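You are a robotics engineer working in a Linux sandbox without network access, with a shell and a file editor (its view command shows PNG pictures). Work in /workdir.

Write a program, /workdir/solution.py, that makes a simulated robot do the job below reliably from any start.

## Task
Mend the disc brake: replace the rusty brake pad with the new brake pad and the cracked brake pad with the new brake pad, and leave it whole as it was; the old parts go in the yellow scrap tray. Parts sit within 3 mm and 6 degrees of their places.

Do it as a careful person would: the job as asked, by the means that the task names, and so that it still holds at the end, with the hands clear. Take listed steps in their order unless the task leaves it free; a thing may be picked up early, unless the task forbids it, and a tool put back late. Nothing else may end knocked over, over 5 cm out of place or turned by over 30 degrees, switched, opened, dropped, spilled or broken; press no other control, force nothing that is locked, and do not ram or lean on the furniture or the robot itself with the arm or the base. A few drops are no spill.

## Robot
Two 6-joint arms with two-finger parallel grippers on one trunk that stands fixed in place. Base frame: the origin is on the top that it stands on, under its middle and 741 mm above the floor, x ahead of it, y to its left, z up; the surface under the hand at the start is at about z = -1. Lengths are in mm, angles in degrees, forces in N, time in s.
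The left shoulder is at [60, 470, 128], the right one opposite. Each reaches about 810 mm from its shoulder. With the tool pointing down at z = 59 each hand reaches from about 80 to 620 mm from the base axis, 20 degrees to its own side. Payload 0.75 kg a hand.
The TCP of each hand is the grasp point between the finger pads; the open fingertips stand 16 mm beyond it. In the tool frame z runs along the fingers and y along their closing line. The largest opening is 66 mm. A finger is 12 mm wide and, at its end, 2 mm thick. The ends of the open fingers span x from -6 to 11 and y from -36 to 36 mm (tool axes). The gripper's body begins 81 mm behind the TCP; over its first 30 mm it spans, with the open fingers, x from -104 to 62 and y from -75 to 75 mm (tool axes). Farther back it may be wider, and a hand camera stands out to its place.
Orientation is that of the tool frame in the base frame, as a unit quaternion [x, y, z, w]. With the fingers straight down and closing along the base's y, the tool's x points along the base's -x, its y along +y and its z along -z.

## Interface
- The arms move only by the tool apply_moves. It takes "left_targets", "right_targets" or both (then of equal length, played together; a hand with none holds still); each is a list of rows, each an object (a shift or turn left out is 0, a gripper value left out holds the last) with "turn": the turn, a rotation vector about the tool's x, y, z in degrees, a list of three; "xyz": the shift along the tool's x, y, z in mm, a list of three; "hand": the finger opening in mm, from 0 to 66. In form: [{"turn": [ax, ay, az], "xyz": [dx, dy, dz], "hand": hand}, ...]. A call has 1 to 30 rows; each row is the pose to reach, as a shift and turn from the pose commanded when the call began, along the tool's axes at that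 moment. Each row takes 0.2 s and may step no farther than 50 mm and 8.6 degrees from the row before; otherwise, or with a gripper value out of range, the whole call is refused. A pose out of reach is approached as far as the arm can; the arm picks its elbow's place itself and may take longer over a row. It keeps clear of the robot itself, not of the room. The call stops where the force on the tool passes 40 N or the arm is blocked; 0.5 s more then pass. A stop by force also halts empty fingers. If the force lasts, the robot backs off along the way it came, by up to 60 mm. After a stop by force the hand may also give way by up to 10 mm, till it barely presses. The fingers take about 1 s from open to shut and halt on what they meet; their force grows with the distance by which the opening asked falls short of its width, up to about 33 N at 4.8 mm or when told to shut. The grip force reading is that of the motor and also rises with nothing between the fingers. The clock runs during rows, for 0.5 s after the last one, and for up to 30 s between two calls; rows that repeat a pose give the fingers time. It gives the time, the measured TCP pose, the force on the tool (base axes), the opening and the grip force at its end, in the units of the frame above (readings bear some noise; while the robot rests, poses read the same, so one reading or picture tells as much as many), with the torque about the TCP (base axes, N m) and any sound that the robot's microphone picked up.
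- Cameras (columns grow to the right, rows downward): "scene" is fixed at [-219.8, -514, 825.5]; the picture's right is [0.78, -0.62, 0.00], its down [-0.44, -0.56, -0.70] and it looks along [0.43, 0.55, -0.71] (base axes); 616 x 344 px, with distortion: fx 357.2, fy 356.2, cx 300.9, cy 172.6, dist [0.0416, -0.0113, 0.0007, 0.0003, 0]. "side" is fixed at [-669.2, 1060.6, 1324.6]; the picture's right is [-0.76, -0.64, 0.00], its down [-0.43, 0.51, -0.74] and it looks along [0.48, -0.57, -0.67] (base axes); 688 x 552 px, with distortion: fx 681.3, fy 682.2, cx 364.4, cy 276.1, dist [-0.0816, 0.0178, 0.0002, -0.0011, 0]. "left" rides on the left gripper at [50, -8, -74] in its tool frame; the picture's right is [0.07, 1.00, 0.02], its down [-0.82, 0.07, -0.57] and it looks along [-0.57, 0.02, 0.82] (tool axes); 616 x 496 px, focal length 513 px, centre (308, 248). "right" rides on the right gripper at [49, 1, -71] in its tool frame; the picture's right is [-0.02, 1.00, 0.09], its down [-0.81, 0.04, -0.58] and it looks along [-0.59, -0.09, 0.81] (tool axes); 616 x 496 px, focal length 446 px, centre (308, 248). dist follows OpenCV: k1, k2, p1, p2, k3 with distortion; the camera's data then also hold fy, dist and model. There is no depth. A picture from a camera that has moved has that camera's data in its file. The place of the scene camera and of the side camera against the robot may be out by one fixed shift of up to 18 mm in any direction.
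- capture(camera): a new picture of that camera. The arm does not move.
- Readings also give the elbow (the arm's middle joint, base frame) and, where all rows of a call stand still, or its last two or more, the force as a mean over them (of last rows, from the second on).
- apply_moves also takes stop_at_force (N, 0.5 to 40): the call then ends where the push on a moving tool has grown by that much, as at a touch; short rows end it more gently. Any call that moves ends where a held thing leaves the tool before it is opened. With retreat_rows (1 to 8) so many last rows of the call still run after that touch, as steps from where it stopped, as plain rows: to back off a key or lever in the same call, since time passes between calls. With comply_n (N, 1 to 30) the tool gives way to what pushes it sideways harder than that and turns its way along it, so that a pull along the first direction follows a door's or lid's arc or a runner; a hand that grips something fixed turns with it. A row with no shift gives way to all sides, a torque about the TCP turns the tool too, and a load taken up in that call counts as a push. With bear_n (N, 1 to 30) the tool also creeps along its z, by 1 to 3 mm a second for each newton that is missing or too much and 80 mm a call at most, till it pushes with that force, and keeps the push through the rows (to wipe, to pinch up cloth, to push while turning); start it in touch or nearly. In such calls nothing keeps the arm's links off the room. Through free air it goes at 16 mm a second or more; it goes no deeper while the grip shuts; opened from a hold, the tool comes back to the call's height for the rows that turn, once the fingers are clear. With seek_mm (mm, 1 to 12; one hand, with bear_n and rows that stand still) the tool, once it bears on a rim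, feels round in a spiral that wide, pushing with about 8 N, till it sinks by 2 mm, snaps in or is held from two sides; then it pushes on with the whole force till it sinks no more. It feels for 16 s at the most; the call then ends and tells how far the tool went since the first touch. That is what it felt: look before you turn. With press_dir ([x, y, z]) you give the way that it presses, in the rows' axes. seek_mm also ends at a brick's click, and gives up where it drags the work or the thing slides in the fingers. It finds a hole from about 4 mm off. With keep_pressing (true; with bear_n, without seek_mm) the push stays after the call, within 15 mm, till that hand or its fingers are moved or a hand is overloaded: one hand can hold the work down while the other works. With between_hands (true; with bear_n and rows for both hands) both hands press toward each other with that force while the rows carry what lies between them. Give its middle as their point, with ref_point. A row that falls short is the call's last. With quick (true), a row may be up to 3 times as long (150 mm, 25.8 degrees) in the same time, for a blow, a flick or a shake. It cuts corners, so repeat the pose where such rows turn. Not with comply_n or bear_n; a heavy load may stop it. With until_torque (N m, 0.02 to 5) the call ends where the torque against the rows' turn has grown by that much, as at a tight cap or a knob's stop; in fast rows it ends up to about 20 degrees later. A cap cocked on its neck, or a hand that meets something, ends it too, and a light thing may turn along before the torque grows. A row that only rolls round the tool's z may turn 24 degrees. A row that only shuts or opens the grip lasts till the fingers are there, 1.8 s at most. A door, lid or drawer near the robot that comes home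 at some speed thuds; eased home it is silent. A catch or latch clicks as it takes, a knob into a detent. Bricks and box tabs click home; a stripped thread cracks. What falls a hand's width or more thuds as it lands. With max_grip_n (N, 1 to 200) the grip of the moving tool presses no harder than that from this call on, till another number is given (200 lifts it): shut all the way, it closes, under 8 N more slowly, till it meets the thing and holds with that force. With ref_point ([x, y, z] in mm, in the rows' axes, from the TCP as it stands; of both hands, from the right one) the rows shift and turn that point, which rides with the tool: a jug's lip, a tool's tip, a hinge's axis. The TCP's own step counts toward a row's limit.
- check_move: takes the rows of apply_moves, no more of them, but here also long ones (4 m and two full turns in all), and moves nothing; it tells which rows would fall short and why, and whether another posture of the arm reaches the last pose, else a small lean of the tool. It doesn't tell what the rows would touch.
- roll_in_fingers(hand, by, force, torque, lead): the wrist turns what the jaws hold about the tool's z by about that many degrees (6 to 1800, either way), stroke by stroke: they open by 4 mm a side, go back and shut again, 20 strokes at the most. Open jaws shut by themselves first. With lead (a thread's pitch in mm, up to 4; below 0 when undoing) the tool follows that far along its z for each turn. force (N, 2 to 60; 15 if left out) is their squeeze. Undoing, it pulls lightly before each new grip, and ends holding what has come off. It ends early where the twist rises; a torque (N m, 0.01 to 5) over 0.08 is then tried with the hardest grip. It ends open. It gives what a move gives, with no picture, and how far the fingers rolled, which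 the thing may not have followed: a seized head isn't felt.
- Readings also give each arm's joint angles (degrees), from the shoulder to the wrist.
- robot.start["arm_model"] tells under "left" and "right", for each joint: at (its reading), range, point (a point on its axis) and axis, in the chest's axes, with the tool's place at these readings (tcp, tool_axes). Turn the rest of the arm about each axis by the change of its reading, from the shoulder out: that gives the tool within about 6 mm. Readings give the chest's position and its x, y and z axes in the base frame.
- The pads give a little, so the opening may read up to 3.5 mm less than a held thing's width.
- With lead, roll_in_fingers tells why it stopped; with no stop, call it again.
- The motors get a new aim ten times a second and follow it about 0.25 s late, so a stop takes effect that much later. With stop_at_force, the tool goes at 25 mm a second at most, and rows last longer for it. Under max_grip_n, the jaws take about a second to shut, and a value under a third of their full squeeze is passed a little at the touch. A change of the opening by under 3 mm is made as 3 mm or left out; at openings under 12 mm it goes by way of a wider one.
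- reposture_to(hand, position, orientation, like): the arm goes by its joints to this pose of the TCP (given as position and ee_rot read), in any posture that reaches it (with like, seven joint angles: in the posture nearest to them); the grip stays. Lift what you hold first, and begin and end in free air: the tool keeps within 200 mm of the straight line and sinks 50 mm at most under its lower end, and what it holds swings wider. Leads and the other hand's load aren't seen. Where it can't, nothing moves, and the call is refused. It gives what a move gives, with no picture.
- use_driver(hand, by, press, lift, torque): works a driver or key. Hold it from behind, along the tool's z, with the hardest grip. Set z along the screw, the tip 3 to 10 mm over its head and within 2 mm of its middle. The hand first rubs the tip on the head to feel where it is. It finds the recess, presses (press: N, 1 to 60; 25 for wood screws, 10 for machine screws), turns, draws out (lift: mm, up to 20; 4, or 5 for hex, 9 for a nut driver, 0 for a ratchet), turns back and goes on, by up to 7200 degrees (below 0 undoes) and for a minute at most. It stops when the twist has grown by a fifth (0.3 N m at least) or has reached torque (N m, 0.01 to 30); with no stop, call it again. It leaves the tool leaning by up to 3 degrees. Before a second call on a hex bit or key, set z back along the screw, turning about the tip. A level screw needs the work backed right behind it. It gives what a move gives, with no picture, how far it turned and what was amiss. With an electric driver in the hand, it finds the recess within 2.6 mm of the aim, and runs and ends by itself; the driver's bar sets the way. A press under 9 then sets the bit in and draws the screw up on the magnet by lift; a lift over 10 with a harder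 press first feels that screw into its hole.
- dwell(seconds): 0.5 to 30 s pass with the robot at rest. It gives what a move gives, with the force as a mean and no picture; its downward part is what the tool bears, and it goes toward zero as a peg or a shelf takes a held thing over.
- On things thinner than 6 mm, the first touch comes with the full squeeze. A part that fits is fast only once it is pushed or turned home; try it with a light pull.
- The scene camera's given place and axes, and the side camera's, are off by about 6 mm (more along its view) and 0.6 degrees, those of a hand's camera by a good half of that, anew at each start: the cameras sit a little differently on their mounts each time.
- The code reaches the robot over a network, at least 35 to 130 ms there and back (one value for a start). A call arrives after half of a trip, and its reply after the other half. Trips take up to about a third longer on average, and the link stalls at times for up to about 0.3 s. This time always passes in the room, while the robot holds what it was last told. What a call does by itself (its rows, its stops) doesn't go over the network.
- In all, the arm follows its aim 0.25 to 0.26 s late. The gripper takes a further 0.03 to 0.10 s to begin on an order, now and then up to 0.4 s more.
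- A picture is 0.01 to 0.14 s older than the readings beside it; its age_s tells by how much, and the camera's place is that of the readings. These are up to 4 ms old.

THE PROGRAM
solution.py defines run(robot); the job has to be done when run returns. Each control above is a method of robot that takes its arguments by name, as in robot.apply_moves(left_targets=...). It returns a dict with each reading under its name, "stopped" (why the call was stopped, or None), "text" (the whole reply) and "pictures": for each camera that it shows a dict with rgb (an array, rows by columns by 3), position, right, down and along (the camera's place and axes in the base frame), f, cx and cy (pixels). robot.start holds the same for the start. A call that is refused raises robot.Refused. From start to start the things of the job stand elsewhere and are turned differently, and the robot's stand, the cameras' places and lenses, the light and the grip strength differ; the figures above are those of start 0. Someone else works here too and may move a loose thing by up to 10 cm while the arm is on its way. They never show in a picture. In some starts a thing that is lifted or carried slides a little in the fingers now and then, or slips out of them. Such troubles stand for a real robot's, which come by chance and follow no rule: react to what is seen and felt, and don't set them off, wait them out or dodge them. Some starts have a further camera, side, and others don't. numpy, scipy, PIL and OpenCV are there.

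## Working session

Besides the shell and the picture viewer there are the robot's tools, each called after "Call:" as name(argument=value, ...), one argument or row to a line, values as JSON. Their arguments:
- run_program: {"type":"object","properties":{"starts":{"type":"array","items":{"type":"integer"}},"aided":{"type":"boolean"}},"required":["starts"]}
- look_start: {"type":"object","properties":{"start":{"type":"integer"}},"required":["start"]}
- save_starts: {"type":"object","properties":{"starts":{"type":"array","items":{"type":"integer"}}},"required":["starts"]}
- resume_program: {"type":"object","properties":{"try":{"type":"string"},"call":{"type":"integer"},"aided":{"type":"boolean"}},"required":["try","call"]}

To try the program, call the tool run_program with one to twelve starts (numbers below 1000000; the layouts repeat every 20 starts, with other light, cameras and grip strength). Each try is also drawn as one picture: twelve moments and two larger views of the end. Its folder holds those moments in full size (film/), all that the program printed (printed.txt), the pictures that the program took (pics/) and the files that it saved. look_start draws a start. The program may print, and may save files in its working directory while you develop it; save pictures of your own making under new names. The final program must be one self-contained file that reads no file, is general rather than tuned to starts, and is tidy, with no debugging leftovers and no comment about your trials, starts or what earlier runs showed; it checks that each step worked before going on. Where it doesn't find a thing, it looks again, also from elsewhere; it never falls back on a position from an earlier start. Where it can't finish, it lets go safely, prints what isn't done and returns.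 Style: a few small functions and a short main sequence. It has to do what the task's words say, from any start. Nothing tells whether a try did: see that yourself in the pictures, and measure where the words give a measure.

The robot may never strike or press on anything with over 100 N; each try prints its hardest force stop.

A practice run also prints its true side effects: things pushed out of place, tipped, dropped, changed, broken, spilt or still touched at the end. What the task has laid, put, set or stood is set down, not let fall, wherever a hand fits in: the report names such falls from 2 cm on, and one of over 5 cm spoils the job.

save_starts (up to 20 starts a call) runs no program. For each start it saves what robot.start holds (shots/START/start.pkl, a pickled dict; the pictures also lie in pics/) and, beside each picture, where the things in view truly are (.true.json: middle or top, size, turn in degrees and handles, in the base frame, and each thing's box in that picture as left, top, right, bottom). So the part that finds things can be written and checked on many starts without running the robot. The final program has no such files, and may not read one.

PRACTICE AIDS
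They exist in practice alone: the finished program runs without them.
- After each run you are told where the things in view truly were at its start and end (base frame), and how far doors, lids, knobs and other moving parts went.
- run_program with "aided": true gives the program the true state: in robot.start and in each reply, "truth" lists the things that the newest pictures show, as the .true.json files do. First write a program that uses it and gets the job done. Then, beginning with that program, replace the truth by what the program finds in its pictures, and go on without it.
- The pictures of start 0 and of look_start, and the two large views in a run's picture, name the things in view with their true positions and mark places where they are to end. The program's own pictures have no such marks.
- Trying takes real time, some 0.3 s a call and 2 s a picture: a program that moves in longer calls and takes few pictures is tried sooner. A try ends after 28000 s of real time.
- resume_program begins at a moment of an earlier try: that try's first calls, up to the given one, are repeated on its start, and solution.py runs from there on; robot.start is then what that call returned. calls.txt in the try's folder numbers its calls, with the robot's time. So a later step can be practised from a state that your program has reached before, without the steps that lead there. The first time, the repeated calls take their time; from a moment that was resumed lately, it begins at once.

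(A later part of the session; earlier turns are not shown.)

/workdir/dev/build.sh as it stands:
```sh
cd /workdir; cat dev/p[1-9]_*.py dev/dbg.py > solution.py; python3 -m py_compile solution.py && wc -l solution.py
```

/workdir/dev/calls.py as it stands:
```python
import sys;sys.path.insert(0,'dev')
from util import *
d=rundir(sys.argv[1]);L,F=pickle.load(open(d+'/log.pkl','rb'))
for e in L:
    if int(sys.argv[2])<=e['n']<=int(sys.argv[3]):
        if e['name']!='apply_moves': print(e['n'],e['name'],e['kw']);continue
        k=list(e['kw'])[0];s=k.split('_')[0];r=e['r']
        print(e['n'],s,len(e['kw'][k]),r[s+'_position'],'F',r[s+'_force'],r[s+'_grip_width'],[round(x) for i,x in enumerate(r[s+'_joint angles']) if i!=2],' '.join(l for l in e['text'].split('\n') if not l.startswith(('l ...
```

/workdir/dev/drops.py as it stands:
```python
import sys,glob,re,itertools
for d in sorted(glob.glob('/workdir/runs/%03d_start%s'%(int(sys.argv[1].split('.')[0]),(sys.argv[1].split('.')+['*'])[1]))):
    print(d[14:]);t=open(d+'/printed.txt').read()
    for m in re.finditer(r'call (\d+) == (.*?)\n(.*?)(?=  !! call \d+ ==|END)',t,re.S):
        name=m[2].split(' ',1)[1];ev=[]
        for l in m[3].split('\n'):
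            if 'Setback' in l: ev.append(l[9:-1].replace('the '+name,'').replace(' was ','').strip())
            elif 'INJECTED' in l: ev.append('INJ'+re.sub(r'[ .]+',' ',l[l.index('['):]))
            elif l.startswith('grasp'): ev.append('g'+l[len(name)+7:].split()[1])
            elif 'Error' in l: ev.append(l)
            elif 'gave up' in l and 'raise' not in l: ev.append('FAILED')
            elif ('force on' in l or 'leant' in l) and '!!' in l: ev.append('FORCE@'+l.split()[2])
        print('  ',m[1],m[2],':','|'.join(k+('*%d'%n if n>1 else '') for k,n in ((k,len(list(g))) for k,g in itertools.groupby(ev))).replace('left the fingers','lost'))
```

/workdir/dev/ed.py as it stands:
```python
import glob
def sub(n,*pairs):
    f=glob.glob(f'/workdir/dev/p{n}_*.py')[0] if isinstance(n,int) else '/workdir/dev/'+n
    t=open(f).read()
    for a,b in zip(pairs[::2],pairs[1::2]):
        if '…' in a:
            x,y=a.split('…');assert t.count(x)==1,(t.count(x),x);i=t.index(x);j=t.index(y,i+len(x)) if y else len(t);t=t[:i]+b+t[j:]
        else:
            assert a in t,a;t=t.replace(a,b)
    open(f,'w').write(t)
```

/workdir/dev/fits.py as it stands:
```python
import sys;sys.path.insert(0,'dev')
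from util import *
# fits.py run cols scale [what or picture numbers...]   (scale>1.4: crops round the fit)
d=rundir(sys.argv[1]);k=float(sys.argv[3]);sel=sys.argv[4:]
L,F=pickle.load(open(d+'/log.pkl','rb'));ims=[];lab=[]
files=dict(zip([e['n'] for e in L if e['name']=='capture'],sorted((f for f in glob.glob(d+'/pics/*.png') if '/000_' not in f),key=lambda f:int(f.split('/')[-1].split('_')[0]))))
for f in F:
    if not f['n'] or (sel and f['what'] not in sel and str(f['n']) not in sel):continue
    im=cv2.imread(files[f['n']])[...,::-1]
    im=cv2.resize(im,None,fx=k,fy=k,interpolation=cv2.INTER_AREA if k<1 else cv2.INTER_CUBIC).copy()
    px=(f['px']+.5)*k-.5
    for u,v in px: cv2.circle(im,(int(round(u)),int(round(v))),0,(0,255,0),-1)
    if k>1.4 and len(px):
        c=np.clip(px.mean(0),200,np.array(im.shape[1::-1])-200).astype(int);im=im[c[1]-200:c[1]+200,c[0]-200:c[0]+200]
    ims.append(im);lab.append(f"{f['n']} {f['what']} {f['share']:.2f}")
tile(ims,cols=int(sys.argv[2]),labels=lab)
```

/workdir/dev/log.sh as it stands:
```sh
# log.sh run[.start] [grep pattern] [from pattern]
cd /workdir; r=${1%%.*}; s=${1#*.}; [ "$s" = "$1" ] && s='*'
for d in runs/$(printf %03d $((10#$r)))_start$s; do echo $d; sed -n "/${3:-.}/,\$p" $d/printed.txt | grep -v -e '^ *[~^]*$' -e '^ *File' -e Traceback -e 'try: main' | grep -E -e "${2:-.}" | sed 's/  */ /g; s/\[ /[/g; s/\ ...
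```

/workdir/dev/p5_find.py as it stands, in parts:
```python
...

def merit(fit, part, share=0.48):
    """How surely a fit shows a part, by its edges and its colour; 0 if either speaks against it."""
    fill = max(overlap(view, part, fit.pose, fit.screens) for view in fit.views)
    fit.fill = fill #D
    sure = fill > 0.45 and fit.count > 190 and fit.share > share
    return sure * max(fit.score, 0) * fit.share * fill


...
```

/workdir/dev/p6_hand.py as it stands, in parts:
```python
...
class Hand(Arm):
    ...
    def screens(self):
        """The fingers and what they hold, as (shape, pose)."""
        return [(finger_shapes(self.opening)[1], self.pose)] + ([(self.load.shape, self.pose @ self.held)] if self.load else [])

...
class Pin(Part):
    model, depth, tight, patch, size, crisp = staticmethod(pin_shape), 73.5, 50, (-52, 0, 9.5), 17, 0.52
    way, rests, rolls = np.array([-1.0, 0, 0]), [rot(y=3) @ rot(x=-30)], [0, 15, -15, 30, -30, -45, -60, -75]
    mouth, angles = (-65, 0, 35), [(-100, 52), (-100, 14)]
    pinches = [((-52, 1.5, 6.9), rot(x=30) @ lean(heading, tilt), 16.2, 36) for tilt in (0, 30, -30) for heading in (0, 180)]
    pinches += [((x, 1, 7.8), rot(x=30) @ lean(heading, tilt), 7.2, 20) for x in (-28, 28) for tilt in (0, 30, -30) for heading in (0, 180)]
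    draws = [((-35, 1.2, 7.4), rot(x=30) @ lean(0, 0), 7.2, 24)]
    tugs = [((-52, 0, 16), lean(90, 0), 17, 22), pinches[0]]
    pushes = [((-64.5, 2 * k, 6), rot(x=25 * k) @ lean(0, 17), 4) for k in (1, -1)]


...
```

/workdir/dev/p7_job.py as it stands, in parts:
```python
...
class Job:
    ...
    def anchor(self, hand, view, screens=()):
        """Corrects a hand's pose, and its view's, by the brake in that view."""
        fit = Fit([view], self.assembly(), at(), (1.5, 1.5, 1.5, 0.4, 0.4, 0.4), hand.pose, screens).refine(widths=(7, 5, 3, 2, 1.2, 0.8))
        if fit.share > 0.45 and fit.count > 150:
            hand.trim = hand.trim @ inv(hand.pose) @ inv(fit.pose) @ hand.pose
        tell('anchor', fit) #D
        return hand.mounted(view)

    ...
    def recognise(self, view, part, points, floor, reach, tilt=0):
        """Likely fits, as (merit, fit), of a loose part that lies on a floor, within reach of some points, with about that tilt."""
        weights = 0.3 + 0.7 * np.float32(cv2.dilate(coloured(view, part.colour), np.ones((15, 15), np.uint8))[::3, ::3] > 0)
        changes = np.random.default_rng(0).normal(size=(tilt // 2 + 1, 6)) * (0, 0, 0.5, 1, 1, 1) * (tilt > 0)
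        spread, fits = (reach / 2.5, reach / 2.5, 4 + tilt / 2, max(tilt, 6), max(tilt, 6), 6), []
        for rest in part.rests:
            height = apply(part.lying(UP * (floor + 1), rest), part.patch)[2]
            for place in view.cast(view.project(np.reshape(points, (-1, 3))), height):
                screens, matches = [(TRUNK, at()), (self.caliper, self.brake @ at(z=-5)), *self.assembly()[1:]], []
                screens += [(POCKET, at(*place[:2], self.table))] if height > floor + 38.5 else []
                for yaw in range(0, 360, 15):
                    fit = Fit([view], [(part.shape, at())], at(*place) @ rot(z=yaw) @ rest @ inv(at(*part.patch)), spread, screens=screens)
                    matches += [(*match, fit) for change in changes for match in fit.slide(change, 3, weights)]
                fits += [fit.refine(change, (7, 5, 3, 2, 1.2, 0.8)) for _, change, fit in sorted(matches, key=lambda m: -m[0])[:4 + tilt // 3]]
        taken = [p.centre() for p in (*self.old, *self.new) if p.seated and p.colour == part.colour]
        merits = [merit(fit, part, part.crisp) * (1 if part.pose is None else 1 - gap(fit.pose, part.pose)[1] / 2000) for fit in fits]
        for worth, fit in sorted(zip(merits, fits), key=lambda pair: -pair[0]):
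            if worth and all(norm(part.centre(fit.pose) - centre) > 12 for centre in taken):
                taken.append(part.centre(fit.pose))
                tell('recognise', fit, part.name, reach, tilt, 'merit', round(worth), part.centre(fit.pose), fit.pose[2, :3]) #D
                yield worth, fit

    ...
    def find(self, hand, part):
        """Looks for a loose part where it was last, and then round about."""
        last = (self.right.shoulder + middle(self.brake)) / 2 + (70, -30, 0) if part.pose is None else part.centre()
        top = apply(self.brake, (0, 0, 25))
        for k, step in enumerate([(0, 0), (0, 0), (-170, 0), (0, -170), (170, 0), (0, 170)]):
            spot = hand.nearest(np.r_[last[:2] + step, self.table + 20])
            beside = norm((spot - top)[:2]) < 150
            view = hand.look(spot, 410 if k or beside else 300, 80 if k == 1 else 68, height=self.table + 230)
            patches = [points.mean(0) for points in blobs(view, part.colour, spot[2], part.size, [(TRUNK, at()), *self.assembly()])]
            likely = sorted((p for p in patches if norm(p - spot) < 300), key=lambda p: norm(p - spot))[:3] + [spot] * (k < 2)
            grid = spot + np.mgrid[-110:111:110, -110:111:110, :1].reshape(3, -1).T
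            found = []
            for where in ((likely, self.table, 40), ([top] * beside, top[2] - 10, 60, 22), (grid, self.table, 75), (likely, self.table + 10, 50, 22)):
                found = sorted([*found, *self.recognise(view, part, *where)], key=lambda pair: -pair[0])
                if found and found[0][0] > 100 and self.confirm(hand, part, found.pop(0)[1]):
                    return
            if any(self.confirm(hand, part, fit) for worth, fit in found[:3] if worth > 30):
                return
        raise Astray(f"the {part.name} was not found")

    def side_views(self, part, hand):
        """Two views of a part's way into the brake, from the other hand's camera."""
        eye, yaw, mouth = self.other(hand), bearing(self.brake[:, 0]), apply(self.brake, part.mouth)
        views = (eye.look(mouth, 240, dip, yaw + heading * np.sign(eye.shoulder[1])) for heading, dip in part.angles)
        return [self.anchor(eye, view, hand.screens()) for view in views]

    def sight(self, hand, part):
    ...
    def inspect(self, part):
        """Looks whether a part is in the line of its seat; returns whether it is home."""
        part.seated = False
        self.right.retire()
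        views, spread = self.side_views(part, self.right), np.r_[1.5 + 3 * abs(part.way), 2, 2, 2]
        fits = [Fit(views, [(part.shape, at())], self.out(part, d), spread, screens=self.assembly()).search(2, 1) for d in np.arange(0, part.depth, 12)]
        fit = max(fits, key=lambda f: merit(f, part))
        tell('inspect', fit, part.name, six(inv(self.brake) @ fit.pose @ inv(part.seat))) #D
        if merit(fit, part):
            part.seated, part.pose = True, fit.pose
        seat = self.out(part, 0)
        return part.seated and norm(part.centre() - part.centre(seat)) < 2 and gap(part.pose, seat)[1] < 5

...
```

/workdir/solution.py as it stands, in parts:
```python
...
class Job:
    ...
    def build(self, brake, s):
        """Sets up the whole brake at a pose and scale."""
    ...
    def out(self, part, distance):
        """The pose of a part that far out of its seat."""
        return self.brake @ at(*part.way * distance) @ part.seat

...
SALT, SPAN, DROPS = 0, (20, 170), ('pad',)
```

View /workdir/pics/a.png

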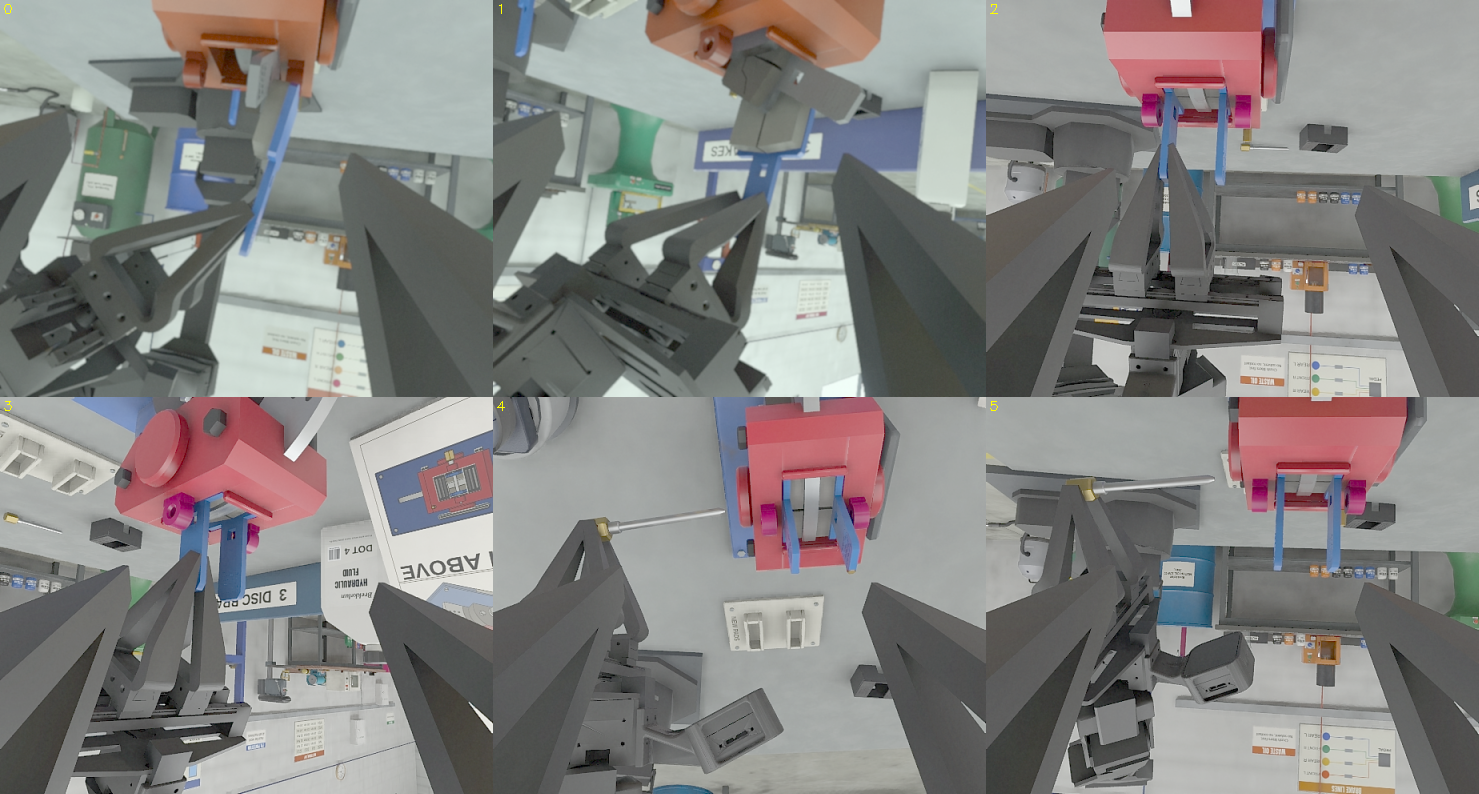

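```bash
cd /workdir; sed -i 's/\[0, 15, -15, 30, -30, -45, -60, -75\]/[0, 15, -15, 30, -30, 45, -45]/' dev/p6_hand.py; cat > dev/ibuild.sh <<'E'
cd /workdir; bash dev/build.sh; cat dev/inject.py >> solution.py; echo "SALT, SPAN, DROPS, LAST = $1" >> solution.py; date
E
bash dev/ibuild.sh "0, (5, 60), ('cover', 'rusty', 'pin'), 'scrap rusty pad'"
```

```text
1233 solution.py
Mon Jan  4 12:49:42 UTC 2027
```

Call:
run_program(
  starts=[20,23,24,27,29,33],
  aided=true,
)

```text
start 20: the program ran to its end; ended at 134 s after 82 calls; force stops 0; side effects: none; picture: runs/025_start20/film.png
truly, at the start (base frame, mm): new brake pad middle [168.0, -274.0, 54.0], turned -79.0 degrees; new brake pad middle [224.0, -263.0, 54.0], turned -79.0 degrees; pad pin middle [157.0, -11.0, 144.0], turned -79.0 degrees; pad cover middle [167.0, -9.0, 151.0], turned -79.0 degrees; rusty brake pad middle [155.0, -11.0, 142.0], turned -79.0 degrees; cracked brake pad middle [180.0, -7.0, 142.0], turned 101.0 degrees; yellow scrap tray top [112.0, 254.0, 3.0], turned -76.0 degrees; scrap tray middle [112.0, 254.0, 16.0], turned -76.0 degrees; leaflet middle [378.0, 395.0, 126.0], turned -80.0 degrees; hydraulic fluid bottle middle [611.0, -87.0, 103.0], turned -53.0 degrees
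truly, at the end (base frame, mm): new brake pad middle [168.0, -274.0, 54.0], turned -79.0 degrees; new brake pad middle [224.0, -263.0, 54.0], turned -79.0 degrees; pad pin middle [157.0, -11.0, 144.0], turned -79.0 degrees; pad cover middle [532.0, 281.0, 17.0], turned -131.0 degrees; rusty brake pad middle [155.0, -11.0, 142.0], turned -79.0 degrees; cracked brake pad middle [180.0, -7.0, 142.0], turned 101.0 degrees; yellow scrap tray top [112.0, 254.0, 3.0], turned -76.0 degrees; leaflet middle [378.0, 395.0, 126.0], turned -80.0 degrees; scrap tray middle [112.0, 254.0, 16.0], turned -76.0 degrees

start 23: the program ran to its end; ended at 285 s after 215 calls; force stops 0; side effects: none; picture: runs/025_start23/film.png
truly, at the start (base frame, mm): new brake pad middle [281.0, -236.0, 46.0], turned -86.0 degrees; new brake pad middle [339.0, -232.0, 46.0], turned -86.0 degrees; pad pin middle [302.0, 26.0, 138.0], turned -86.0 degrees; pad cover middle [312.0, 27.0, 145.0], turned -86.0 degrees; rusty brake pad middle [300.0, 26.0, 135.0], turned -86.0 degrees; cracked brake pad middle [325.0, 28.0, 135.0], turned 94.0 degrees; yellow scrap tray top [292.0, 294.0, -5.0], turned -94.0 degrees; scrap tray middle [292.0, 294.0, 9.0], turned -94.0 degrees
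truly, at the end (base frame, mm): new brake pad middle [281.0, -236.0, 46.0], turned -86.0 degrees; new brake pad middle [339.0, -232.0, 46.0], turned -86.0 degrees; pad pin middle [106.0, -44.0, -4.0], turned -86.0 degrees; pad cover middle [425.0, -403.0, 7.0], turned 180.0 degrees; rusty brake pad middle [300.0, 26.0, 135.0], turned -86.0 degrees; cracked brake pad middle [325.0, 28.0, 135.0], turned 94.0 degrees; yellow scrap tray top [292.0, 294.0, -5.0], turned -94.0 degrees; scrap tray middle [292.0, 294.0, 9.0], turned -94.0 degrees; leaflet middle [545.0, 385.0, 115.0], turned -78.0 degrees

start 24: the program ran to its end; ended at 217 s after 142 calls; force stops 0; side effects: none; picture: runs/025_start24/film.png
truly, at the start (base frame, mm): new brake pad middle [167.0, -241.0, 46.0], turned -103.0 degrees; new brake pad middle [249.0, -254.0, 46.0], turned -111.0 degrees; pad pin middle [263.0, 4.0, 138.0], turned -103.0 degrees; pad cover middle [274.0, 1.0, 145.0], turned -103.0 degrees; rusty brake pad middle [261.0, 4.0, 135.0], turned -103.0 degrees; cracked brake pad middle [286.0, -2.0, 135.0], turned 77.0 degrees; yellow scrap tray top [339.0, 255.0, -5.0], turned -114.0 degrees; scrap tray middle [339.0, 255.0, 8.0], turned -114.0 degrees; leaflet middle [572.0, 208.0, 121.0], turned -99.0 degrees; hydraulic fluid bottle middle [639.0, -171.0, 100.0], turned -108.0 degrees
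truly, at the end (base frame, mm): new brake pad middle [167.0, -241.0, 46.0], turned -103.0 degrees; new brake pad middle [249.0, -254.0, 46.0], turned -111.0 degrees; pad pin middle [263.0, 4.0, 138.0], turned -103.0 degrees; pad cover middle [127.0, 135.0, 7.0], turned 146.0 degrees; rusty brake pad middle [261.0, 4.0, 135.0], turned -103.0 degrees; cracked brake pad middle [287.0, -2.0, 135.0], turned 77.0 degrees; yellow scrap tray top [341.0, 259.0, -5.0], turned -115.0 degrees; scrap tray middle [341.0, 259.0, 8.0], turned -115.0 degrees; leaflet middle [572.0, 208.0, 121.0], turned -99.0 degrees

start 27: the program ran to its end; ended at 139 s after 86 calls; force stops 0; side effects: none; picture: runs/025_start27/film.png
truly, at the start (base frame, mm): new brake pad middle [160.0, -284.0, 54.0], turned -92.0 degrees; new brake pad middle [218.0, -286.0, 54.0], turned -92.0 degrees; pad pin middle [209.0, -26.0, 145.0], turned -92.0 degrees; pad cover middle [220.0, -26.0, 152.0], turned -92.0 degrees; rusty brake pad middle [207.0, -26.0, 142.0], turned -92.0 degrees; cracked brake pad middle [232.0, -27.0, 142.0], turned 88.0 degrees; yellow scrap tray top [205.0, 268.0, 3.0], turned -84.0 degrees; scrap tray middle [205.0, 268.0, 16.0], turned -84.0 degrees; leaflet middle [589.0, 263.0, 127.0], turned -87.0 degrees
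truly, at the end (base frame, mm): new brake pad middle [160.0, -284.0, 54.0], turned -92.0 degrees; new brake pad middle [218.0, -286.0, 54.0], turned -92.0 degrees; pad pin middle [209.0, -26.0, 145.0], turned -92.0 degrees; pad cover middle [502.0, 25.0, 23.0], turned -35.0 degrees; rusty brake pad middle [207.0, -26.0, 142.0], turned -92.0 degrees; cracked brake pad middle [232.0, -27.0, 142.0], turned 88.0 degrees; yellow scrap tray top [205.0, 268.0, 3.0], turned -84.0 degrees; scrap tray middle [205.0, 268.0, 16.0], turned -84.0 degrees; leaflet middle [590.0, 263.0, 127.0], turned -86.0 degrees

start 29: the program ran to its end; ended at 300 s after 218 calls; force stops 0; side effects: none; picture: runs/025_start29/film.png
truly, at the start (base frame, mm): new brake pad middle [206.0, -242.0, 49.0], turned -97.0 degrees; new brake pad middle [264.0, -249.0, 49.0], turned -97.0 degrees; pad pin middle [274.0, 12.0, 142.0], turned -97.0 degrees; pad cover middle [285.0, 10.0, 149.0], turned -97.0 degrees; rusty brake pad middle [273.0, 12.0, 139.0], turned -97.0 degrees; cracked brake pad middle [298.0, 9.0, 139.0], turned 83.0 degrees; yellow scrap tray top [309.0, 304.0, -3.0], turned -97.0 degrees; scrap tray middle [309.0, 304.0, 11.0], turned -97.0 degrees
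truly, at the end (base frame, mm): new brake pad middle [206.0, -242.0, 49.0], turned -97.0 degrees; new brake pad middle [264.0, -249.0, 49.0], turned -97.0 degrees; pad pin middle [197.0, 17.0, 6.0], turned -100.0 degrees; pad cover middle [407.0, -407.0, 10.0], turned 178.0 degrees; rusty brake pad middle [272.0, 11.0, 139.0], turned -96.0 degrees; cracked brake pad middle [298.0, 9.0, 139.0], turned 84.0 degrees; yellow scrap tray top [309.0, 304.0, -3.0], turned -97.0 degrees; scrap tray middle [309.0, 304.0, 11.0], turned -97.0 degrees

start 33: the program ran to its end; ended at 296 s after 221 calls; force stops 0; side effects: none; picture: runs/025_start33/film.png
truly, at the start (base frame, mm): new brake pad middle [315.0, -220.0, 46.0], turned -79.0 degrees; new brake pad middle [372.0, -209.0, 46.0], turned -79.0 degrees; pad pin middle [301.0, 42.0, 138.0], turned -79.0 degrees; pad cover middle [312.0, 44.0, 145.0], turned -79.0 degrees; rusty brake pad middle [299.0, 42.0, 135.0], turned -79.0 degrees; cracked brake pad middle [324.0, 47.0, 135.0], turned 101.0 degrees; yellow scrap tray top [259.0, 305.0, -6.0], turned -86.0 degrees; scrap tray middle [259.0, 305.0, 7.0], turned -86.0 degrees; leaflet middle [580.0, 307.0, 117.0], turned -62.0 degrees
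truly, at the end (base frame, mm): new brake pad middle [315.0, -220.0, 46.0], turned -79.0 degrees; new brake pad middle [372.0, -209.0, 46.0], turned -79.0 degrees; pad pin middle [220.0, 19.0, -4.0], turned 72.0 degrees; pad cover middle [407.0, -400.0, 7.0], turned 179.0 degrees; rusty brake pad middle [299.0, 41.0, 135.0], turned -79.0 degrees; cracked brake pad middle [324.0, 47.0, 135.0], turned 101.0 degrees; yellow scrap tray top [259.0, 305.0, -6.0], turned -86.0 degrees; scrap tray middle [259.0, 305.0, 7.0], turned -86.0 degrees; leaflet middle [580.0, 307.0, 117.0], turned -62.0 degrees
```

```bash
cd /workdir; python3 dev/drops.py 25; grep -A30 Traceback runs/025_start23/printed.txt | tail -12 | cut -c1-200;  python3 dev/calls.py 25.20 58 68 | cut -c1-200
```

```text
025_start20
   29 park pad cover : g0|INJ[172 -9 251 ]|lost|TypeError: can't multiply sequence by non-int of type 'numpy.bool'
025_start23
   29 park pad cover : g0|INJ[337 -10 252 ]|lost|g0
   134 park pad pin : g1|g0|INJ[217 -12 189 ]|lost|TypeError: can't multiply sequence by non-int of type 'numpy.bool'
025_start24
   29 park pad cover : g0|INJ[283 -1 262 ]|lost|g0|missed|g0|missed|TypeError: can't multiply sequence by non-int of type 'numpy.bool'
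025_start27
   29 park pad cover : g0|INJ[228 -52 266 ]|lost|TypeError: can't multiply sequence by non-int of type 'numpy.bool'
025_start29
   29 park pad cover : g0|INJ[309 -23 258 ]|lost|g0
   126 park pad pin : g1|g0|INJ[164 24 155 ]|lost|TypeError: can't multiply sequence by non-int of type 'numpy.bool'
025_start33
   29 park pad cover : g0|INJ[312 17 257 ]|lost|g0
   132 park pad pin : g1|g0|INJ[181 29 154 ]|lost|TypeError: can't multiply sequence by non-int of type 'numpy.bool'
    self.fetch(hand, part, goals)
    ~~~~~~~~~~^^^^^^^^^^^^^^^^^^^
  File "solution.py", line 1062, in fetch
    self.find(hand, part)
    ~~~~~~~~~^^^^^^^^^^^^
  File "solution.py", line 925, in find
    for where in ((likely, self.table, 40), ([top] * beside, top[2] - 10, 60, 22), (grid, self.table, 75), (likely, self.table + 10, 50, 22)):
                                             ~~~~~~^~~~~~~~
TypeError: can't multiply sequence by non-int of type 'numpy.bool'

END calls 215 time 284.9 cpu 17
                                                                                                                                                                                                        
58 right 2 [163.7, -4.9, 228.4] F [-1.8, -4.7, -2.7] 46.3 [72, 7, 85, 13, 65, -31] 
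59 right 3 [163.6, -6.1, 232.6] F [0.3, -0.6, -2.7] 46.3 [72, 7, 84, 13, 66, -31] 
60 right 2 [163.9, -5.6, 236.8] F [-2.6, -5.1, -2.6] 46.3 [72, 7, 84, 13, 66, -31] 
61 right 2 [165.1, -4.9, 244.5] F [-1.4, -3.6, -2.4] 46.3 [72, 7, 82, 12, 67, -30] 
62 right 1 [165.5, -4.8, 244.5] F [-0.7, -4.5, -2.6] 46.3 [72, 7, 82, 12, 67, -30] 
63 right 3 [171.1, -4.2, 252.6] F [-0.9, -4.7, -2.7] 62.3 [73, 8, 79, 9, 69, -29] heard: thud
64 right 5 [171.5, -3.8, 252.2] F [-1.3, -6.2, -2.8] 0.0 [73, 8, 79, 9, 70, -29] 
65 right 1 [171.5, -3.8, 252.2] F [-0.9, -6.2, -3.2] 0.0 [73, 8, 79, 9, 70, -29] 
66 left 5 [219.6, 283.1, 325.0] F [2.1, -3.3, 2.5] 66.0 [49, -24, 95, 1, 100, 2] 
67 left 5 [216.2, 288.3, 371.6] F [-2.7, 1.1, -3.3] 66.0 [48, -22, 84, 1, 110, 2] 
68 left 2 [219.6, 283.1, 327.2] F [2.4, -2.1, 4.0] 66.0 [49, -24, 95, 1, 100, 2] 
```

```bash
cd /workdir; sed -i 's/beside = norm((spot - top)\[:2\]) < 150/beside = bool(norm((spot - top)[:2]) < 150)/' dev/p7_job.py; bash dev/log.sh 25.24 . INJ | cut -c1-170 | head -40; bash dev/log.sh 25.29 . INJ | cut -c1-170 | head -14; python3 dev/fits.py 25.24 3 .7 inspect
```

```text
runs/025_start24
 !! call 65 INJECTED pad cover [283 -1 262.]
Setback: the pad cover left the fingers.
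 at call 66
75 anchor [1 -0.2 1.3 -0 -0.2 0.2] share 0.78 1182 
77 anchor [-1.1 0.2 -1.3 -0.2 0.1 -0.2] share 0.81 1107 
77 inspect [-4.2 -2.4 9.1 11.6 -3 -5.3] share 0.52 583 fill 0.69 pad cover [-3.1 -0.1 22 12 -0.4 -5.3]
83 anchor [0.6 -0.1 -0.9 0 -0.2 -0.1] share 0.55 865 
0.0/5.0 0.7/12.2 0.6/18.4 3.0/23.6 0.0/4.9 0.9/6.7 
grasp pad cover 0 0 5 off [-1 -3 -0.1 0.4 -0.5 -0] opening 32.8 47.1
Setback: the pad cover was missed.
 at call 96
105 anchor [1.2 0.6 0.3 0.4 -0 0.1] share 0.64 1161 
107 anchor [-1.1 -1.8 -0.4 -0.8 0 -0.2] share 0.79 1109 
107 inspect [-4.9 -2.9 7.8 12.9 -0.7 -4.3] share 0.51 551 fill 0.67 pad cover [-4.4 -0.5 20.7 12.8 2.2 -4.3]
113 anchor [-0.3 0.4 0.3 0.2 0.1 0] share 0.53 881 
0.0/7.7 0.0/15.8 0.9/23.7 0.0/5.4 1.2/8.4 
grasp pad cover 0 0 5 off [1.5 -3.8 0.2 0.6 0.1 -0.3] opening 32.8 47.1
Setback: the pad cover was missed.
 at call 125
134 anchor [1 1.6 0.7 0.7 -0.1 0.2] share 0.66 1165 
136 anchor [-0.9 -1.5 -0.8 -0.7 0.1 -0.2] share 0.79 1108 
136 inspect [-2.5 1.1 -19.6 9.8 -4.9 -3.3] share 0.41 386 fill 0.34 pad cover [-1.7 3.4 -18.7 10.7 -2.5 -3.3]
 job.persist(job.park, job.right, part)
 _persist(self, step, hand, part)
 return step(hand, part)
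 self.fetch(hand, part, goals)
 self.find(hand, part)
 for where in ((likely, self.table, 40), ([top] * beside, top[2] - 10, 60, 22), (grid, self.table, 75), (likely, self.table + 10, 50, 22)):
TypeError: can't multiply sequence by non-int of type 'numpy.bool'
END calls 142 time 216.8 cpu 18
runs/025_start29
 !! call 66 INJECTED pad cover [309 -23 258.]
Setback: the pad cover left the fingers.
 at call 67
76 anchor [2 0.9 -0.7 -0 -0.6 0.4] share 0.51 1211 
78 anchor [-3.2 -1.2 0.5 -0.1 0.6 -0.6] share 0.52 1159 
78 inspect [-1.4 -5.4 1.6 -7.1 0.4 0.3] share 0.77 688 fill 0.88 pad cover [-0.7 -7.6 13.4 -7.1 -0.4 0.3]
84 anchor [-0.2 0.2 -0.1 0 0.1 0.1] share 0.86 1100 
0.0/8.5 0.0/19.2 2.9/26.4 0.0/4.3 0.8/7.2 
grasp pad cover 0 0 5 off [0.7 0.7 -0.4 -0.1 0.3 -0.3] opening 47.2 47.7
0.0/5.3 0.0/7.9 1.4/12.6 1.5/18.6 1.0/24.4 0.5/29.4 0.5/34.1 0.7/40.0 0.2/44.4 0.5/49.9 1.2/56.5 0.0/5.8 0.0/11.5 0.0/13.9 2.0/14.0 2.0/14.0 
 !! call 126 == park pad pin
132 anchor [0.4 -0.2 -0.2 0 -0.2 -0.1] share 0.79 1236 
0.0/7.5 0.0/14.6 0.3/20.6 0.0/4.1 0.7/8.9 
```

View /workdir/pics/a.png

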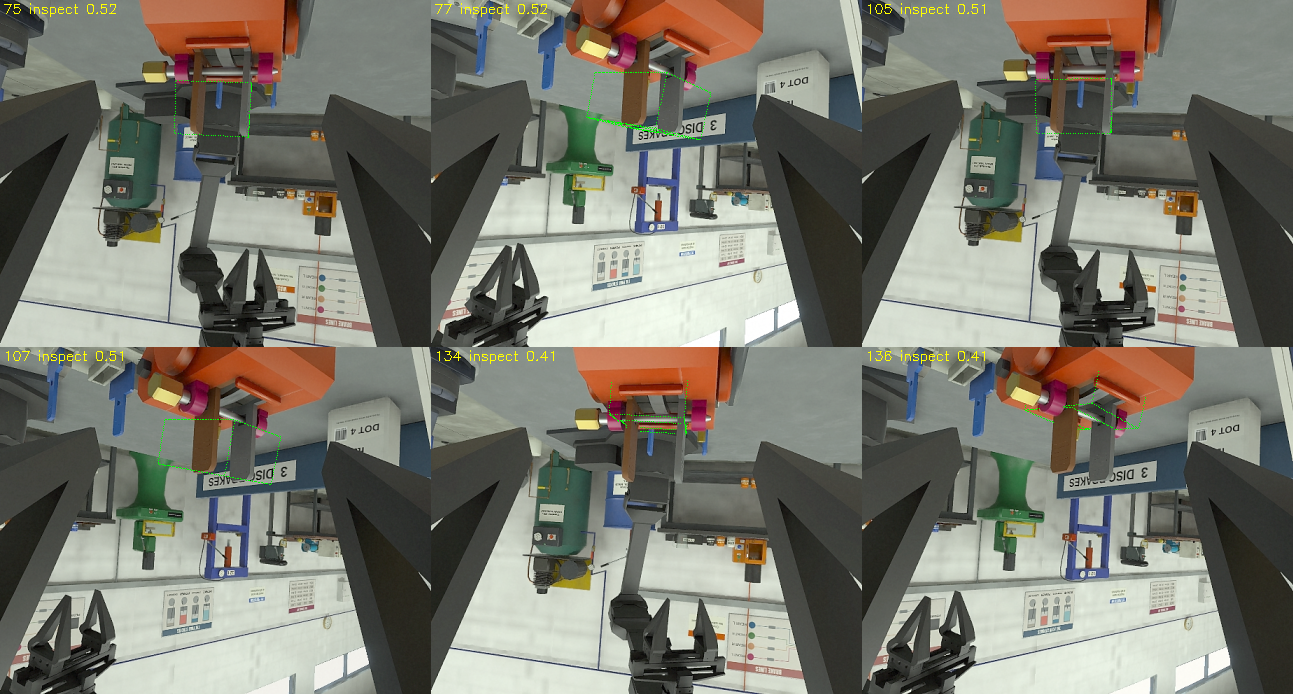

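```bash
cd /workdir; for p in 'pad cover' 'pad pin' '(rusty|cracked) pad' 'new rear pad' 'new front pad'; do echo "$p:"; cat runs/0{19,21,23}_start*/printed.txt | grep -E "inspect.*$p" | sed -E 's/.*share ([0-9.]+) ([0-9]+) fill ([0-9.]+) .*/\1,\3/' | sort | tr '\n' ' '; echo; done; cat runs/0{21,23}_start*/printed.txt | grep -E '^  sight' | awk '{print $(NF-1)}' | sort | uniq -c | awk '{printf "%s:%s ",$2,$1}'
```

```text
pad cover:
0.26,0.38 0.27,0.37 0.30,0.53 0.35,0.31 0.37,0.30 0.80,0.86 0.82,0.83 0.82,0.86 0.82,0.88 0.84,0.77 0.84,0.81 0.84,0.86 0.85,0.75 0.85,0.86 0.86,0.69 0.87,0.85 0.88,0.76 0.88,0.77 0.88,0.82 0.88,0.89 0.89,0.75 0.89,0.88 
pad pin:
0.20,0.00 0.20,0.00 0.23,0.00 0.25,0.00 0.25,0.00 0.25,0.00 0.32,0.00 0.32,0.01 0.40,0.00 0.41,0.00 0.67,0.88 0.69,0.83 0.69,0.88 0.71,0.84 0.71,0.87 0.73,0.85 0.74,0.86 0.74,0.87 0.75,0.86 0.76,0.91 0.76,0.91 0.77,0.86 0.77,0.88 0.77,0.89 0.77,0.89 0.79,0.89 0.80,0.92 0.81,0.83 0.81,0.87 
(rusty|cracked) pad:
0.79,0.96 0.86,0.94 0.90,0.91 
new rear pad:
0.34,0.10 0.68,0.81 0.75,0.75 0.75,0.78 0.79,0.76 0.80,0.79 0.80,0.79 0.80,0.81 0.80,0.81 0.80,0.84 0.81,0.80 0.81,0.80 0.81,0.88 0.82,0.80 0.82,0.81 0.84,0.74 0.84,0.80 0.86,0.80 0.87,0.82 0.87,0.84 
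new front pad:
0.24,0.08 0.26,0.07 0.26,0.08 0.27,0.07 0.27,0.07 0.79,0.85 0.80,0.87 0.84,0.87 0.84,0.89 0.85,0.88 0.86,0.87 0.87,0.83 0.87,0.84 0.87,0.86 0.87,0.88 0.88,0.84 0.88,0.88 0.89,0.83 0.89,0.87 0.89,0.88 0.90,0.85 0.90,0.87 0.90,0.89 
0.55:1 0.59:2 0.60:2 0.62:4 0.64:3 0.65:3 0.66:4 0.67:11 0.68:8 0.69:6 0.70:4 0.71:5 0.72:5 0.73:4 0.74:5 0.75:8 0.76:12 0.77:10 0.78:14 0.79:2 0.80:9 0.81:9 0.82:7 0.83:4 0.84:5 0.85:4 0.86:5 0.87:9 0.88:4 0.89:1 0.90:2 0.91:3 
```

```bash
cd /workdir/dev; cat > /tmp/e.py <<'E'
from ed import sub
sub(5,'def merit(fit, part, share=0.48):','def merit(fit, part, lenience=0.07):','fit.share > share','fit.share > part.crisp - lenience')
sub(7,'part, part.crisp)','part, 0)',
'''        return [self.anchor(eye, view, hand.screens()) for view in views]
''','''        screens = hand.screens() if hand.load else [(part.shape, self.out(part, d)) for d in (0, 20)]
        return [self.anchor(eye, view, screens) for view in views]
''')
E
PYTHONPATH=. python3 /tmp/e.py; cd ..; bash dev/ibuild.sh "0, (5, 60), ('cover', 'rusty', 'pin'), 'scrap rusty pad'"
```

```text
1234 solution.py
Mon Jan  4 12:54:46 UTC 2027
```

Call:
run_program(
  starts=[23,24,27,29,33,34],
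  aided=true,
)

```text
start 23: the program ran to its end; ended at 590 s after 423 calls; force stops 0; side effects: none; picture: runs/026_start23/film.png
truly, at the start (base frame, mm): new brake pad middle [281.0, -236.0, 46.0], turned -86.0 degrees; new brake pad middle [339.0, -232.0, 46.0], turned -86.0 degrees; pad pin middle [302.0, 26.0, 138.0], turned -86.0 degrees; pad cover middle [312.0, 27.0, 145.0], turned -86.0 degrees; rusty brake pad middle [300.0, 26.0, 135.0], turned -86.0 degrees; cracked brake pad middle [325.0, 28.0, 135.0], turned 94.0 degrees; yellow scrap tray top [292.0, 294.0, -5.0], turned -94.0 degrees; scrap tray middle [292.0, 294.0, 9.0], turned -94.0 degrees
truly, at the end (base frame, mm): new brake pad middle [281.0, -236.0, 46.0], turned -86.0 degrees; new brake pad middle [339.0, -232.0, 46.0], turned -86.0 degrees; pad pin middle [393.0, -474.0, -4.0], turned 90.0 degrees; pad cover middle [452.0, -351.0, 7.0], turned -150.0 degrees; rusty brake pad middle [333.0, 301.0, 2.0], turned 175.0 degrees; cracked brake pad middle [325.0, 28.0, 135.0], turned 94.0 degrees; yellow scrap tray top [303.0, 295.0, -5.0], turned -98.0 degrees; scrap tray middle [303.0, 295.0, 9.0], turned -98.0 degrees; leaflet middle [545.0, 385.0, 115.0], turned -78.0 degrees

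start 24: the program ran to its end; ended at 1392 s after 585 calls; force stops 0; side effects: none; picture: runs/026_start24/film.png
truly, at the start (base frame, mm): new brake pad middle [167.0, -241.0, 46.0], turned -103.0 degrees; new brake pad middle [249.0, -254.0, 46.0], turned -111.0 degrees; pad pin middle [263.0, 4.0, 138.0], turned -103.0 degrees; pad cover middle [274.0, 1.0, 145.0], turned -103.0 degrees; rusty brake pad middle [261.0, 4.0, 135.0], turned -103.0 degrees; cracked brake pad middle [286.0, -2.0, 135.0], turned 77.0 degrees; yellow scrap tray top [339.0, 255.0, -5.0], turned -114.0 degrees; scrap tray middle [339.0, 255.0, 8.0], turned -114.0 degrees; leaflet middle [572.0, 208.0, 121.0], turned -99.0 degrees; hydraulic fluid bottle middle [639.0, -171.0, 100.0], turned -108.0 degrees
truly, at the end (base frame, mm): new brake pad middle [167.0, -241.0, 46.0], turned -103.0 degrees; new brake pad middle [249.0, -254.0, 46.0], turned -111.0 degrees; pad pin middle [401.0, -500.0, -4.0], turned 179.0 degrees; pad cover middle [417.0, -395.0, 7.0], turned 178.0 degrees; rusty brake pad middle [264.0, 19.0, 158.0], turned -103.0 degrees; cracked brake pad middle [286.0, -2.0, 135.0], turned 77.0 degrees; yellow scrap tray top [339.0, 255.0, -5.0], turned -114.0 degrees; hydraulic fluid bottle middle [639.0, -171.0, 100.0], turned -108.0 degrees; leaflet middle [572.0, 208.0, 121.0], turned -99.0 degrees; scrap tray middle [339.0, 255.0, 8.0], turned -114.0 degrees

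start 27: the program ran to its end; ended at 983 s after 560 calls; force stops 0; side effects: none; picture: runs/026_start27/film.png
truly, at the start (base frame, mm): new brake pad middle [160.0, -284.0, 54.0], turned -92.0 degrees; new brake pad middle [218.0, -286.0, 54.0], turned -92.0 degrees; pad pin middle [209.0, -26.0, 145.0], turned -92.0 degrees; pad cover middle [220.0, -26.0, 152.0], turned -92.0 degrees; rusty brake pad middle [207.0, -26.0, 142.0], turned -92.0 degrees; cracked brake pad middle [232.0, -27.0, 142.0], turned 88.0 degrees; yellow scrap tray top [205.0, 268.0, 3.0], turned -84.0 degrees; scrap tray middle [205.0, 268.0, 16.0], turned -84.0 degrees; leaflet middle [589.0, 263.0, 127.0], turned -87.0 degrees
truly, at the end (base frame, mm):

start 29: the program ran to its end; ended at 693 s after 456 calls; force stops 0; side effects: none; picture: runs/026_start29/film.png
truly, at the start (base frame, mm): new brake pad middle [206.0, -242.0, 49.0], turned -97.0 degrees; new brake pad middle [264.0, -249.0, 49.0], turned -97.0 degrees; pad pin middle [274.0, 12.0, 142.0], turned -97.0 degrees; pad cover middle [285.0, 10.0, 149.0], turned -97.0 degrees; rusty brake pad middle [273.0, 12.0, 139.0], turned -97.0 degrees; cracked brake pad middle [298.0, 9.0, 139.0], turned 83.0 degrees; yellow scrap tray top [309.0, 304.0, -3.0], turned -97.0 degrees; scrap tray middle [309.0, 304.0, 11.0], turned -97.0 degrees
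truly, at the end (base frame, mm): new brake pad middle [206.0, -242.0, 49.0], turned -97.0 degrees; new brake pad middle [264.0, -249.0, 49.0], turned -97.0 degrees; pad pin middle [347.0, -514.0, -1.0], turned -2.0 degrees; pad cover middle [407.0, -409.0, 10.0], turned 178.0 degrees; rusty brake pad middle [370.0, 314.0, 4.0], turned -4.0 degrees; cracked brake pad middle [297.0, 9.0, 139.0], turned 83.0 degrees; yellow scrap tray top [334.0, 298.0, -3.0], turned -92.0 degrees; scrap tray middle [334.0, 298.0, 11.0], turned -92.0 degrees; leaflet middle [666.0, 300.0, 128.0], turned -83.0 degrees

start 33: the program ran to its end; ended at 496 s after 364 calls; force stops 0; side effects: none; picture: runs/026_start33/film.png
truly, at the start (base frame, mm): new brake pad middle [315.0, -220.0, 46.0], turned -79.0 degrees; new brake pad middle [372.0, -209.0, 46.0], turned -79.0 degrees; pad pin middle [301.0, 42.0, 138.0], turned -79.0 degrees; pad cover middle [312.0, 44.0, 145.0], turned -79.0 degrees; rusty brake pad middle [299.0, 42.0, 135.0], turned -79.0 degrees; cracked brake pad middle [324.0, 47.0, 135.0], turned 101.0 degrees; yellow scrap tray top [259.0, 305.0, -6.0], turned -86.0 degrees; scrap tray middle [259.0, 305.0, 7.0], turned -86.0 degrees; leaflet middle [580.0, 307.0, 117.0], turned -62.0 degrees
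truly, at the end (base frame, mm): new brake pad middle [315.0, -220.0, 46.0], turned -79.0 degrees; new brake pad middle [372.0, -209.0, 46.0], turned -79.0 degrees; pad pin middle [360.0, -521.0, -4.0], turned -1.0 degrees; pad cover middle [406.0, -399.0, 7.0], turned 179.0 degrees; rusty brake pad middle [303.0, 279.0, 1.0], turned 5.0 degrees; cracked brake pad middle [325.0, 47.0, 135.0], turned 101.0 degrees; yellow scrap tray top [267.0, 303.0, -6.0], turned -85.0 degrees; scrap tray middle [267.0, 303.0, 7.0], turned -85.0 degrees; leaflet middle [580.0, 307.0, 117.0], turned -62.0 degrees

start 34: the program ran to its end; ended at 1780 s after 724 calls; force stops 0; side effects: none; picture: runs/026_start34/film.png
truly, at the start (base frame, mm): new brake pad middle [168.0, -267.0, 44.0], turned -87.0 degrees; new brake pad middle [203.0, -270.0, 44.0], turned -85.0 degrees; pad pin middle [191.0, -6.0, 132.0], turned -87.0 degrees; pad cover middle [201.0, -5.0, 138.0], turned -87.0 degrees; rusty brake pad middle [189.0, -6.0, 129.0], turned -87.0 degrees; cracked brake pad middle [213.0, -4.0, 129.0], turned 93.0 degrees; yellow scrap tray top [189.0, 274.0, -6.0], turned -82.0 degrees; leaflet middle [394.0, 287.0, 124.0], turned -84.0 degrees; scrap tray middle [189.0, 274.0, 7.0], turned -82.0 degrees
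truly, at the end (base frame, mm): new brake pad middle [168.0, -267.0, 44.0], turned -87.0 degrees; new brake pad middle [203.0, -270.0, 44.0], turned -85.0 degrees; pad pin middle [380.0, -346.0, -5.0], turned 119.0 degrees; pad cover middle [458.0, -427.0, 6.0], turned 61.0 degrees; rusty brake pad middle [212.0, -5.0, 162.0], turned -117.0 degrees; cracked brake pad middle [214.0, -5.0, 129.0], turned 93.0 degrees; yellow scrap tray top [189.0, 274.0, -6.0], turned -82.0 degrees; leaflet middle [394.0, 287.0, 124.0], turned -84.0 degrees; scrap tray middle [189.0, 274.0, 7.0], turned -82.0 degrees
```

```bash
cd /workdir; python3 dev/drops.py 26; cat > dev/rec.sh <<'E'
bash /workdir/dev/log.sh $1 'recognise|confirm|inspect|close |Setback|INJ|^grasp|END|tray' "$2" | sed -E 's/(recognise|confirm|inspect) \[[^]]*\]/\1/; s/ share//; s/recognise/rec/' | cut -c1-140 | head -${3:-30}
E
bash dev/rec.sh 26.24 'INJECTED rusty' 22; bash dev/rec.sh 26.34 'INJECTED rusty' 22
```

```text
026_start23
   29 park pad cover : g0|INJ[336 -9 259 ]|lost|g0|lost|g0
   170 park pad pin : g1|g0|INJ[212 -7 188 ]|lost|g0
   307 scrap rusty pad : g1|INJ[305 18 286 ]|lost|g18
026_start24
   29 park pad cover : g0|INJ[293 -36 262 ]|lost|g0
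   131 park pad pin : g0*2|INJ[163 36 192 ]|lost|g0
   264 scrap rusty pad : g1|INJ[255 -2 305 ]|lost|is out of reach|not found*7|FAILED
026_start27
   29 park pad cover : g0|INJ[226 -49 263 ]|lost|g2
   129 park pad pin : g0*2|INJ[ 97 -35 208 ]|lost|has moved|something is in the way to*4|g11
   407 scrap rusty pad : g1|INJ[199 -15 260 ]|lost|g10|missed|g0
026_start29
   29 park pad cover : g0|INJ[310 -20 254 ]|lost|g0
   126 park pad pin : g1|g0|missed|g0|INJ[165 27 154 ]|lost|g1
   284 scrap rusty pad : g1|INJ[280 20 290 ]|lost|something is in the way to|g3|missed|g7
026_start33
   29 park pad cover : g0|INJ[313 20 263 ]|lost|g0
   130 park pad pin : g1|g0|INJ[179 26 156 ]|lost|g1
   257 scrap rusty pad : g1|INJ[298 43 280 ]|lost|g13
026_start34
   29 park pad cover : g0|INJ[201 -8 254 ]|lost|g0|lost|g7|g3
   211 park pad pin : g0*2|INJ[ 96 -34 190 ]|lost|g6
   354 scrap rusty pad : g1|INJ[196 -4 298 ]|lost|not found*8|FAILED
runs/026_start24
 !! call 302 INJECTED rusty pad [255 -2 305.]
Setback: the rusty pad left the fingers.
314 inspect 0.36 395 fill 0.62 rusty pad [-4.9 -2.2 -0.1 0.8 -2.1 -0]
317 rec 0.71 561 fill 0.61 rusty pad 60 22 merit 82 [216.4 27.4 174.3] [-0.2 0.2 1]
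317 rec 0.59 315 fill 0.77 rusty pad 60 22 merit 45 [247.2 -0.8 114.4] [-0.8 0.1 -0.6]
319 confirm 0.41 1157 
319 confirm 0.23 541 fill 0.67 0 [215.5 23.7 174.9] [-0.2 0.1 1]
321 confirm 0.60 549 
321 confirm 0.61 269 fill 0.90 52 [251.1 -5.5 107.8] [-0.8 0.1 -0.6]
Setback: the rusty pad is out of reach.
332 inspect 0.33 385 fill 0.62 rusty pad [-4.9 -2.6 -1.8 0.5 -2 -0.5]
335 rec 0.61 267 fill 0.79 rusty pad 40 0 merit 39 [292.8 131.1 39.4] [-0.1 0.1 1]
335 rec 0.70 406 fill 0.73 rusty pad 60 22 merit 65 [304.5 -19.6 146.1] [0.3 -0.2 0.9]
335 rec 0.55 434 fill 0.70 rusty pad 60 22 merit 44 [272.3 -21.6 153.2] [-0.9 -0.3 0.3]
335 rec 0.67 273 fill 0.50 rusty pad 75 0 merit 27 [310.2 143.5 1] [1 0 0.1]
335 rec 0.67 361 fill 0.50 rusty pad 50 22 merit 28 [318.3 169.5 -23.3] [0.8 0.5 0.1]
335 rec 0.63 268 fill 0.49 rusty pad 50 22 merit 24 [311.5 149.5 -6.5] [1 0.1 0.1]
337 confirm 0.37 1032 
337 confirm 0.40 582 fill 0.33 0 [301.6 -28.5 148.2] [0.2 -0.3 0.9]
339 confirm 0.47 908 
339 confirm 0.46 473 fill 0.73 0 [281.2 -15.2 130.6] [-0.9 -0.1 0.4]
runs/026_start34
 !! call 390 INJECTED rusty pad [196 -4 298.]
Setback: the rusty pad left the fingers.
403 inspect 0.29 452 fill 0.31 rusty pad [-3.1 -3.9 -2.1 2.5 8.7 1.4]
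406 rec 0.60 451 fill 0.77 rusty pad 60 22 merit 60 [174.8 12.5 140.5] [-1 -0 0.2]
408 confirm 0.43 1045 
408 confirm 0.41 552 fill 0.90 0 [174.4 14.2 146.3] [-1 -0.1 0.1]
410 rec 0.57 496 fill 0.78 rusty pad 60 22 merit 53 [175.1 12.8 140.8] [-1 -0 0.2]
410 rec 0.60 367 fill 0.75 rusty pad 60 22 merit 46 [211.2 33.7 107.2] [-1 0.3 -0]
412 confirm 0.41 1012 
412 confirm 0.35 510 fill 0.90 0 [175.5 17.4 150.5] [-1 0 0.1]
414 confirm 0.49 459 
414 confirm 0.51 249 fill 0.53 0 [213.7 31.7 98.8] [-0.9 0.3 0.1]
416 rec 0.74 286 fill 0.87 rusty pad 60 22 merit 70 [205.4 -6.8 156.5] [-0.9 0.3 0.2]
418 confirm 0.38 811 
418 confirm 0.36 488 fill 0.56 0 [193.7 -7.2 160] [-0.9 0.4 0.2]
420 rec 0.60 329 fill 0.75 rusty pad 50 22 merit 50 [330.7 -122.6 2.7] [-0.8 -0.6 -0.1]
420 rec 0.57 305 fill 0.72 rusty pad 50 22 merit 37 [299.5 -110.3 4.7] [-0.8 0.1 -0.6]
422 confirm 0.17 734 
422 confirm 0.01 424 fill 0.00 0 [330.8 -122.4 2.5] [-0.8 -0.6 -0]
424 confirm 0.22 701 
424 confirm 0.09 457 fill 0.00 0 [290.5 -98.6 21.2] [-0.9 0.1 -0.5]
```

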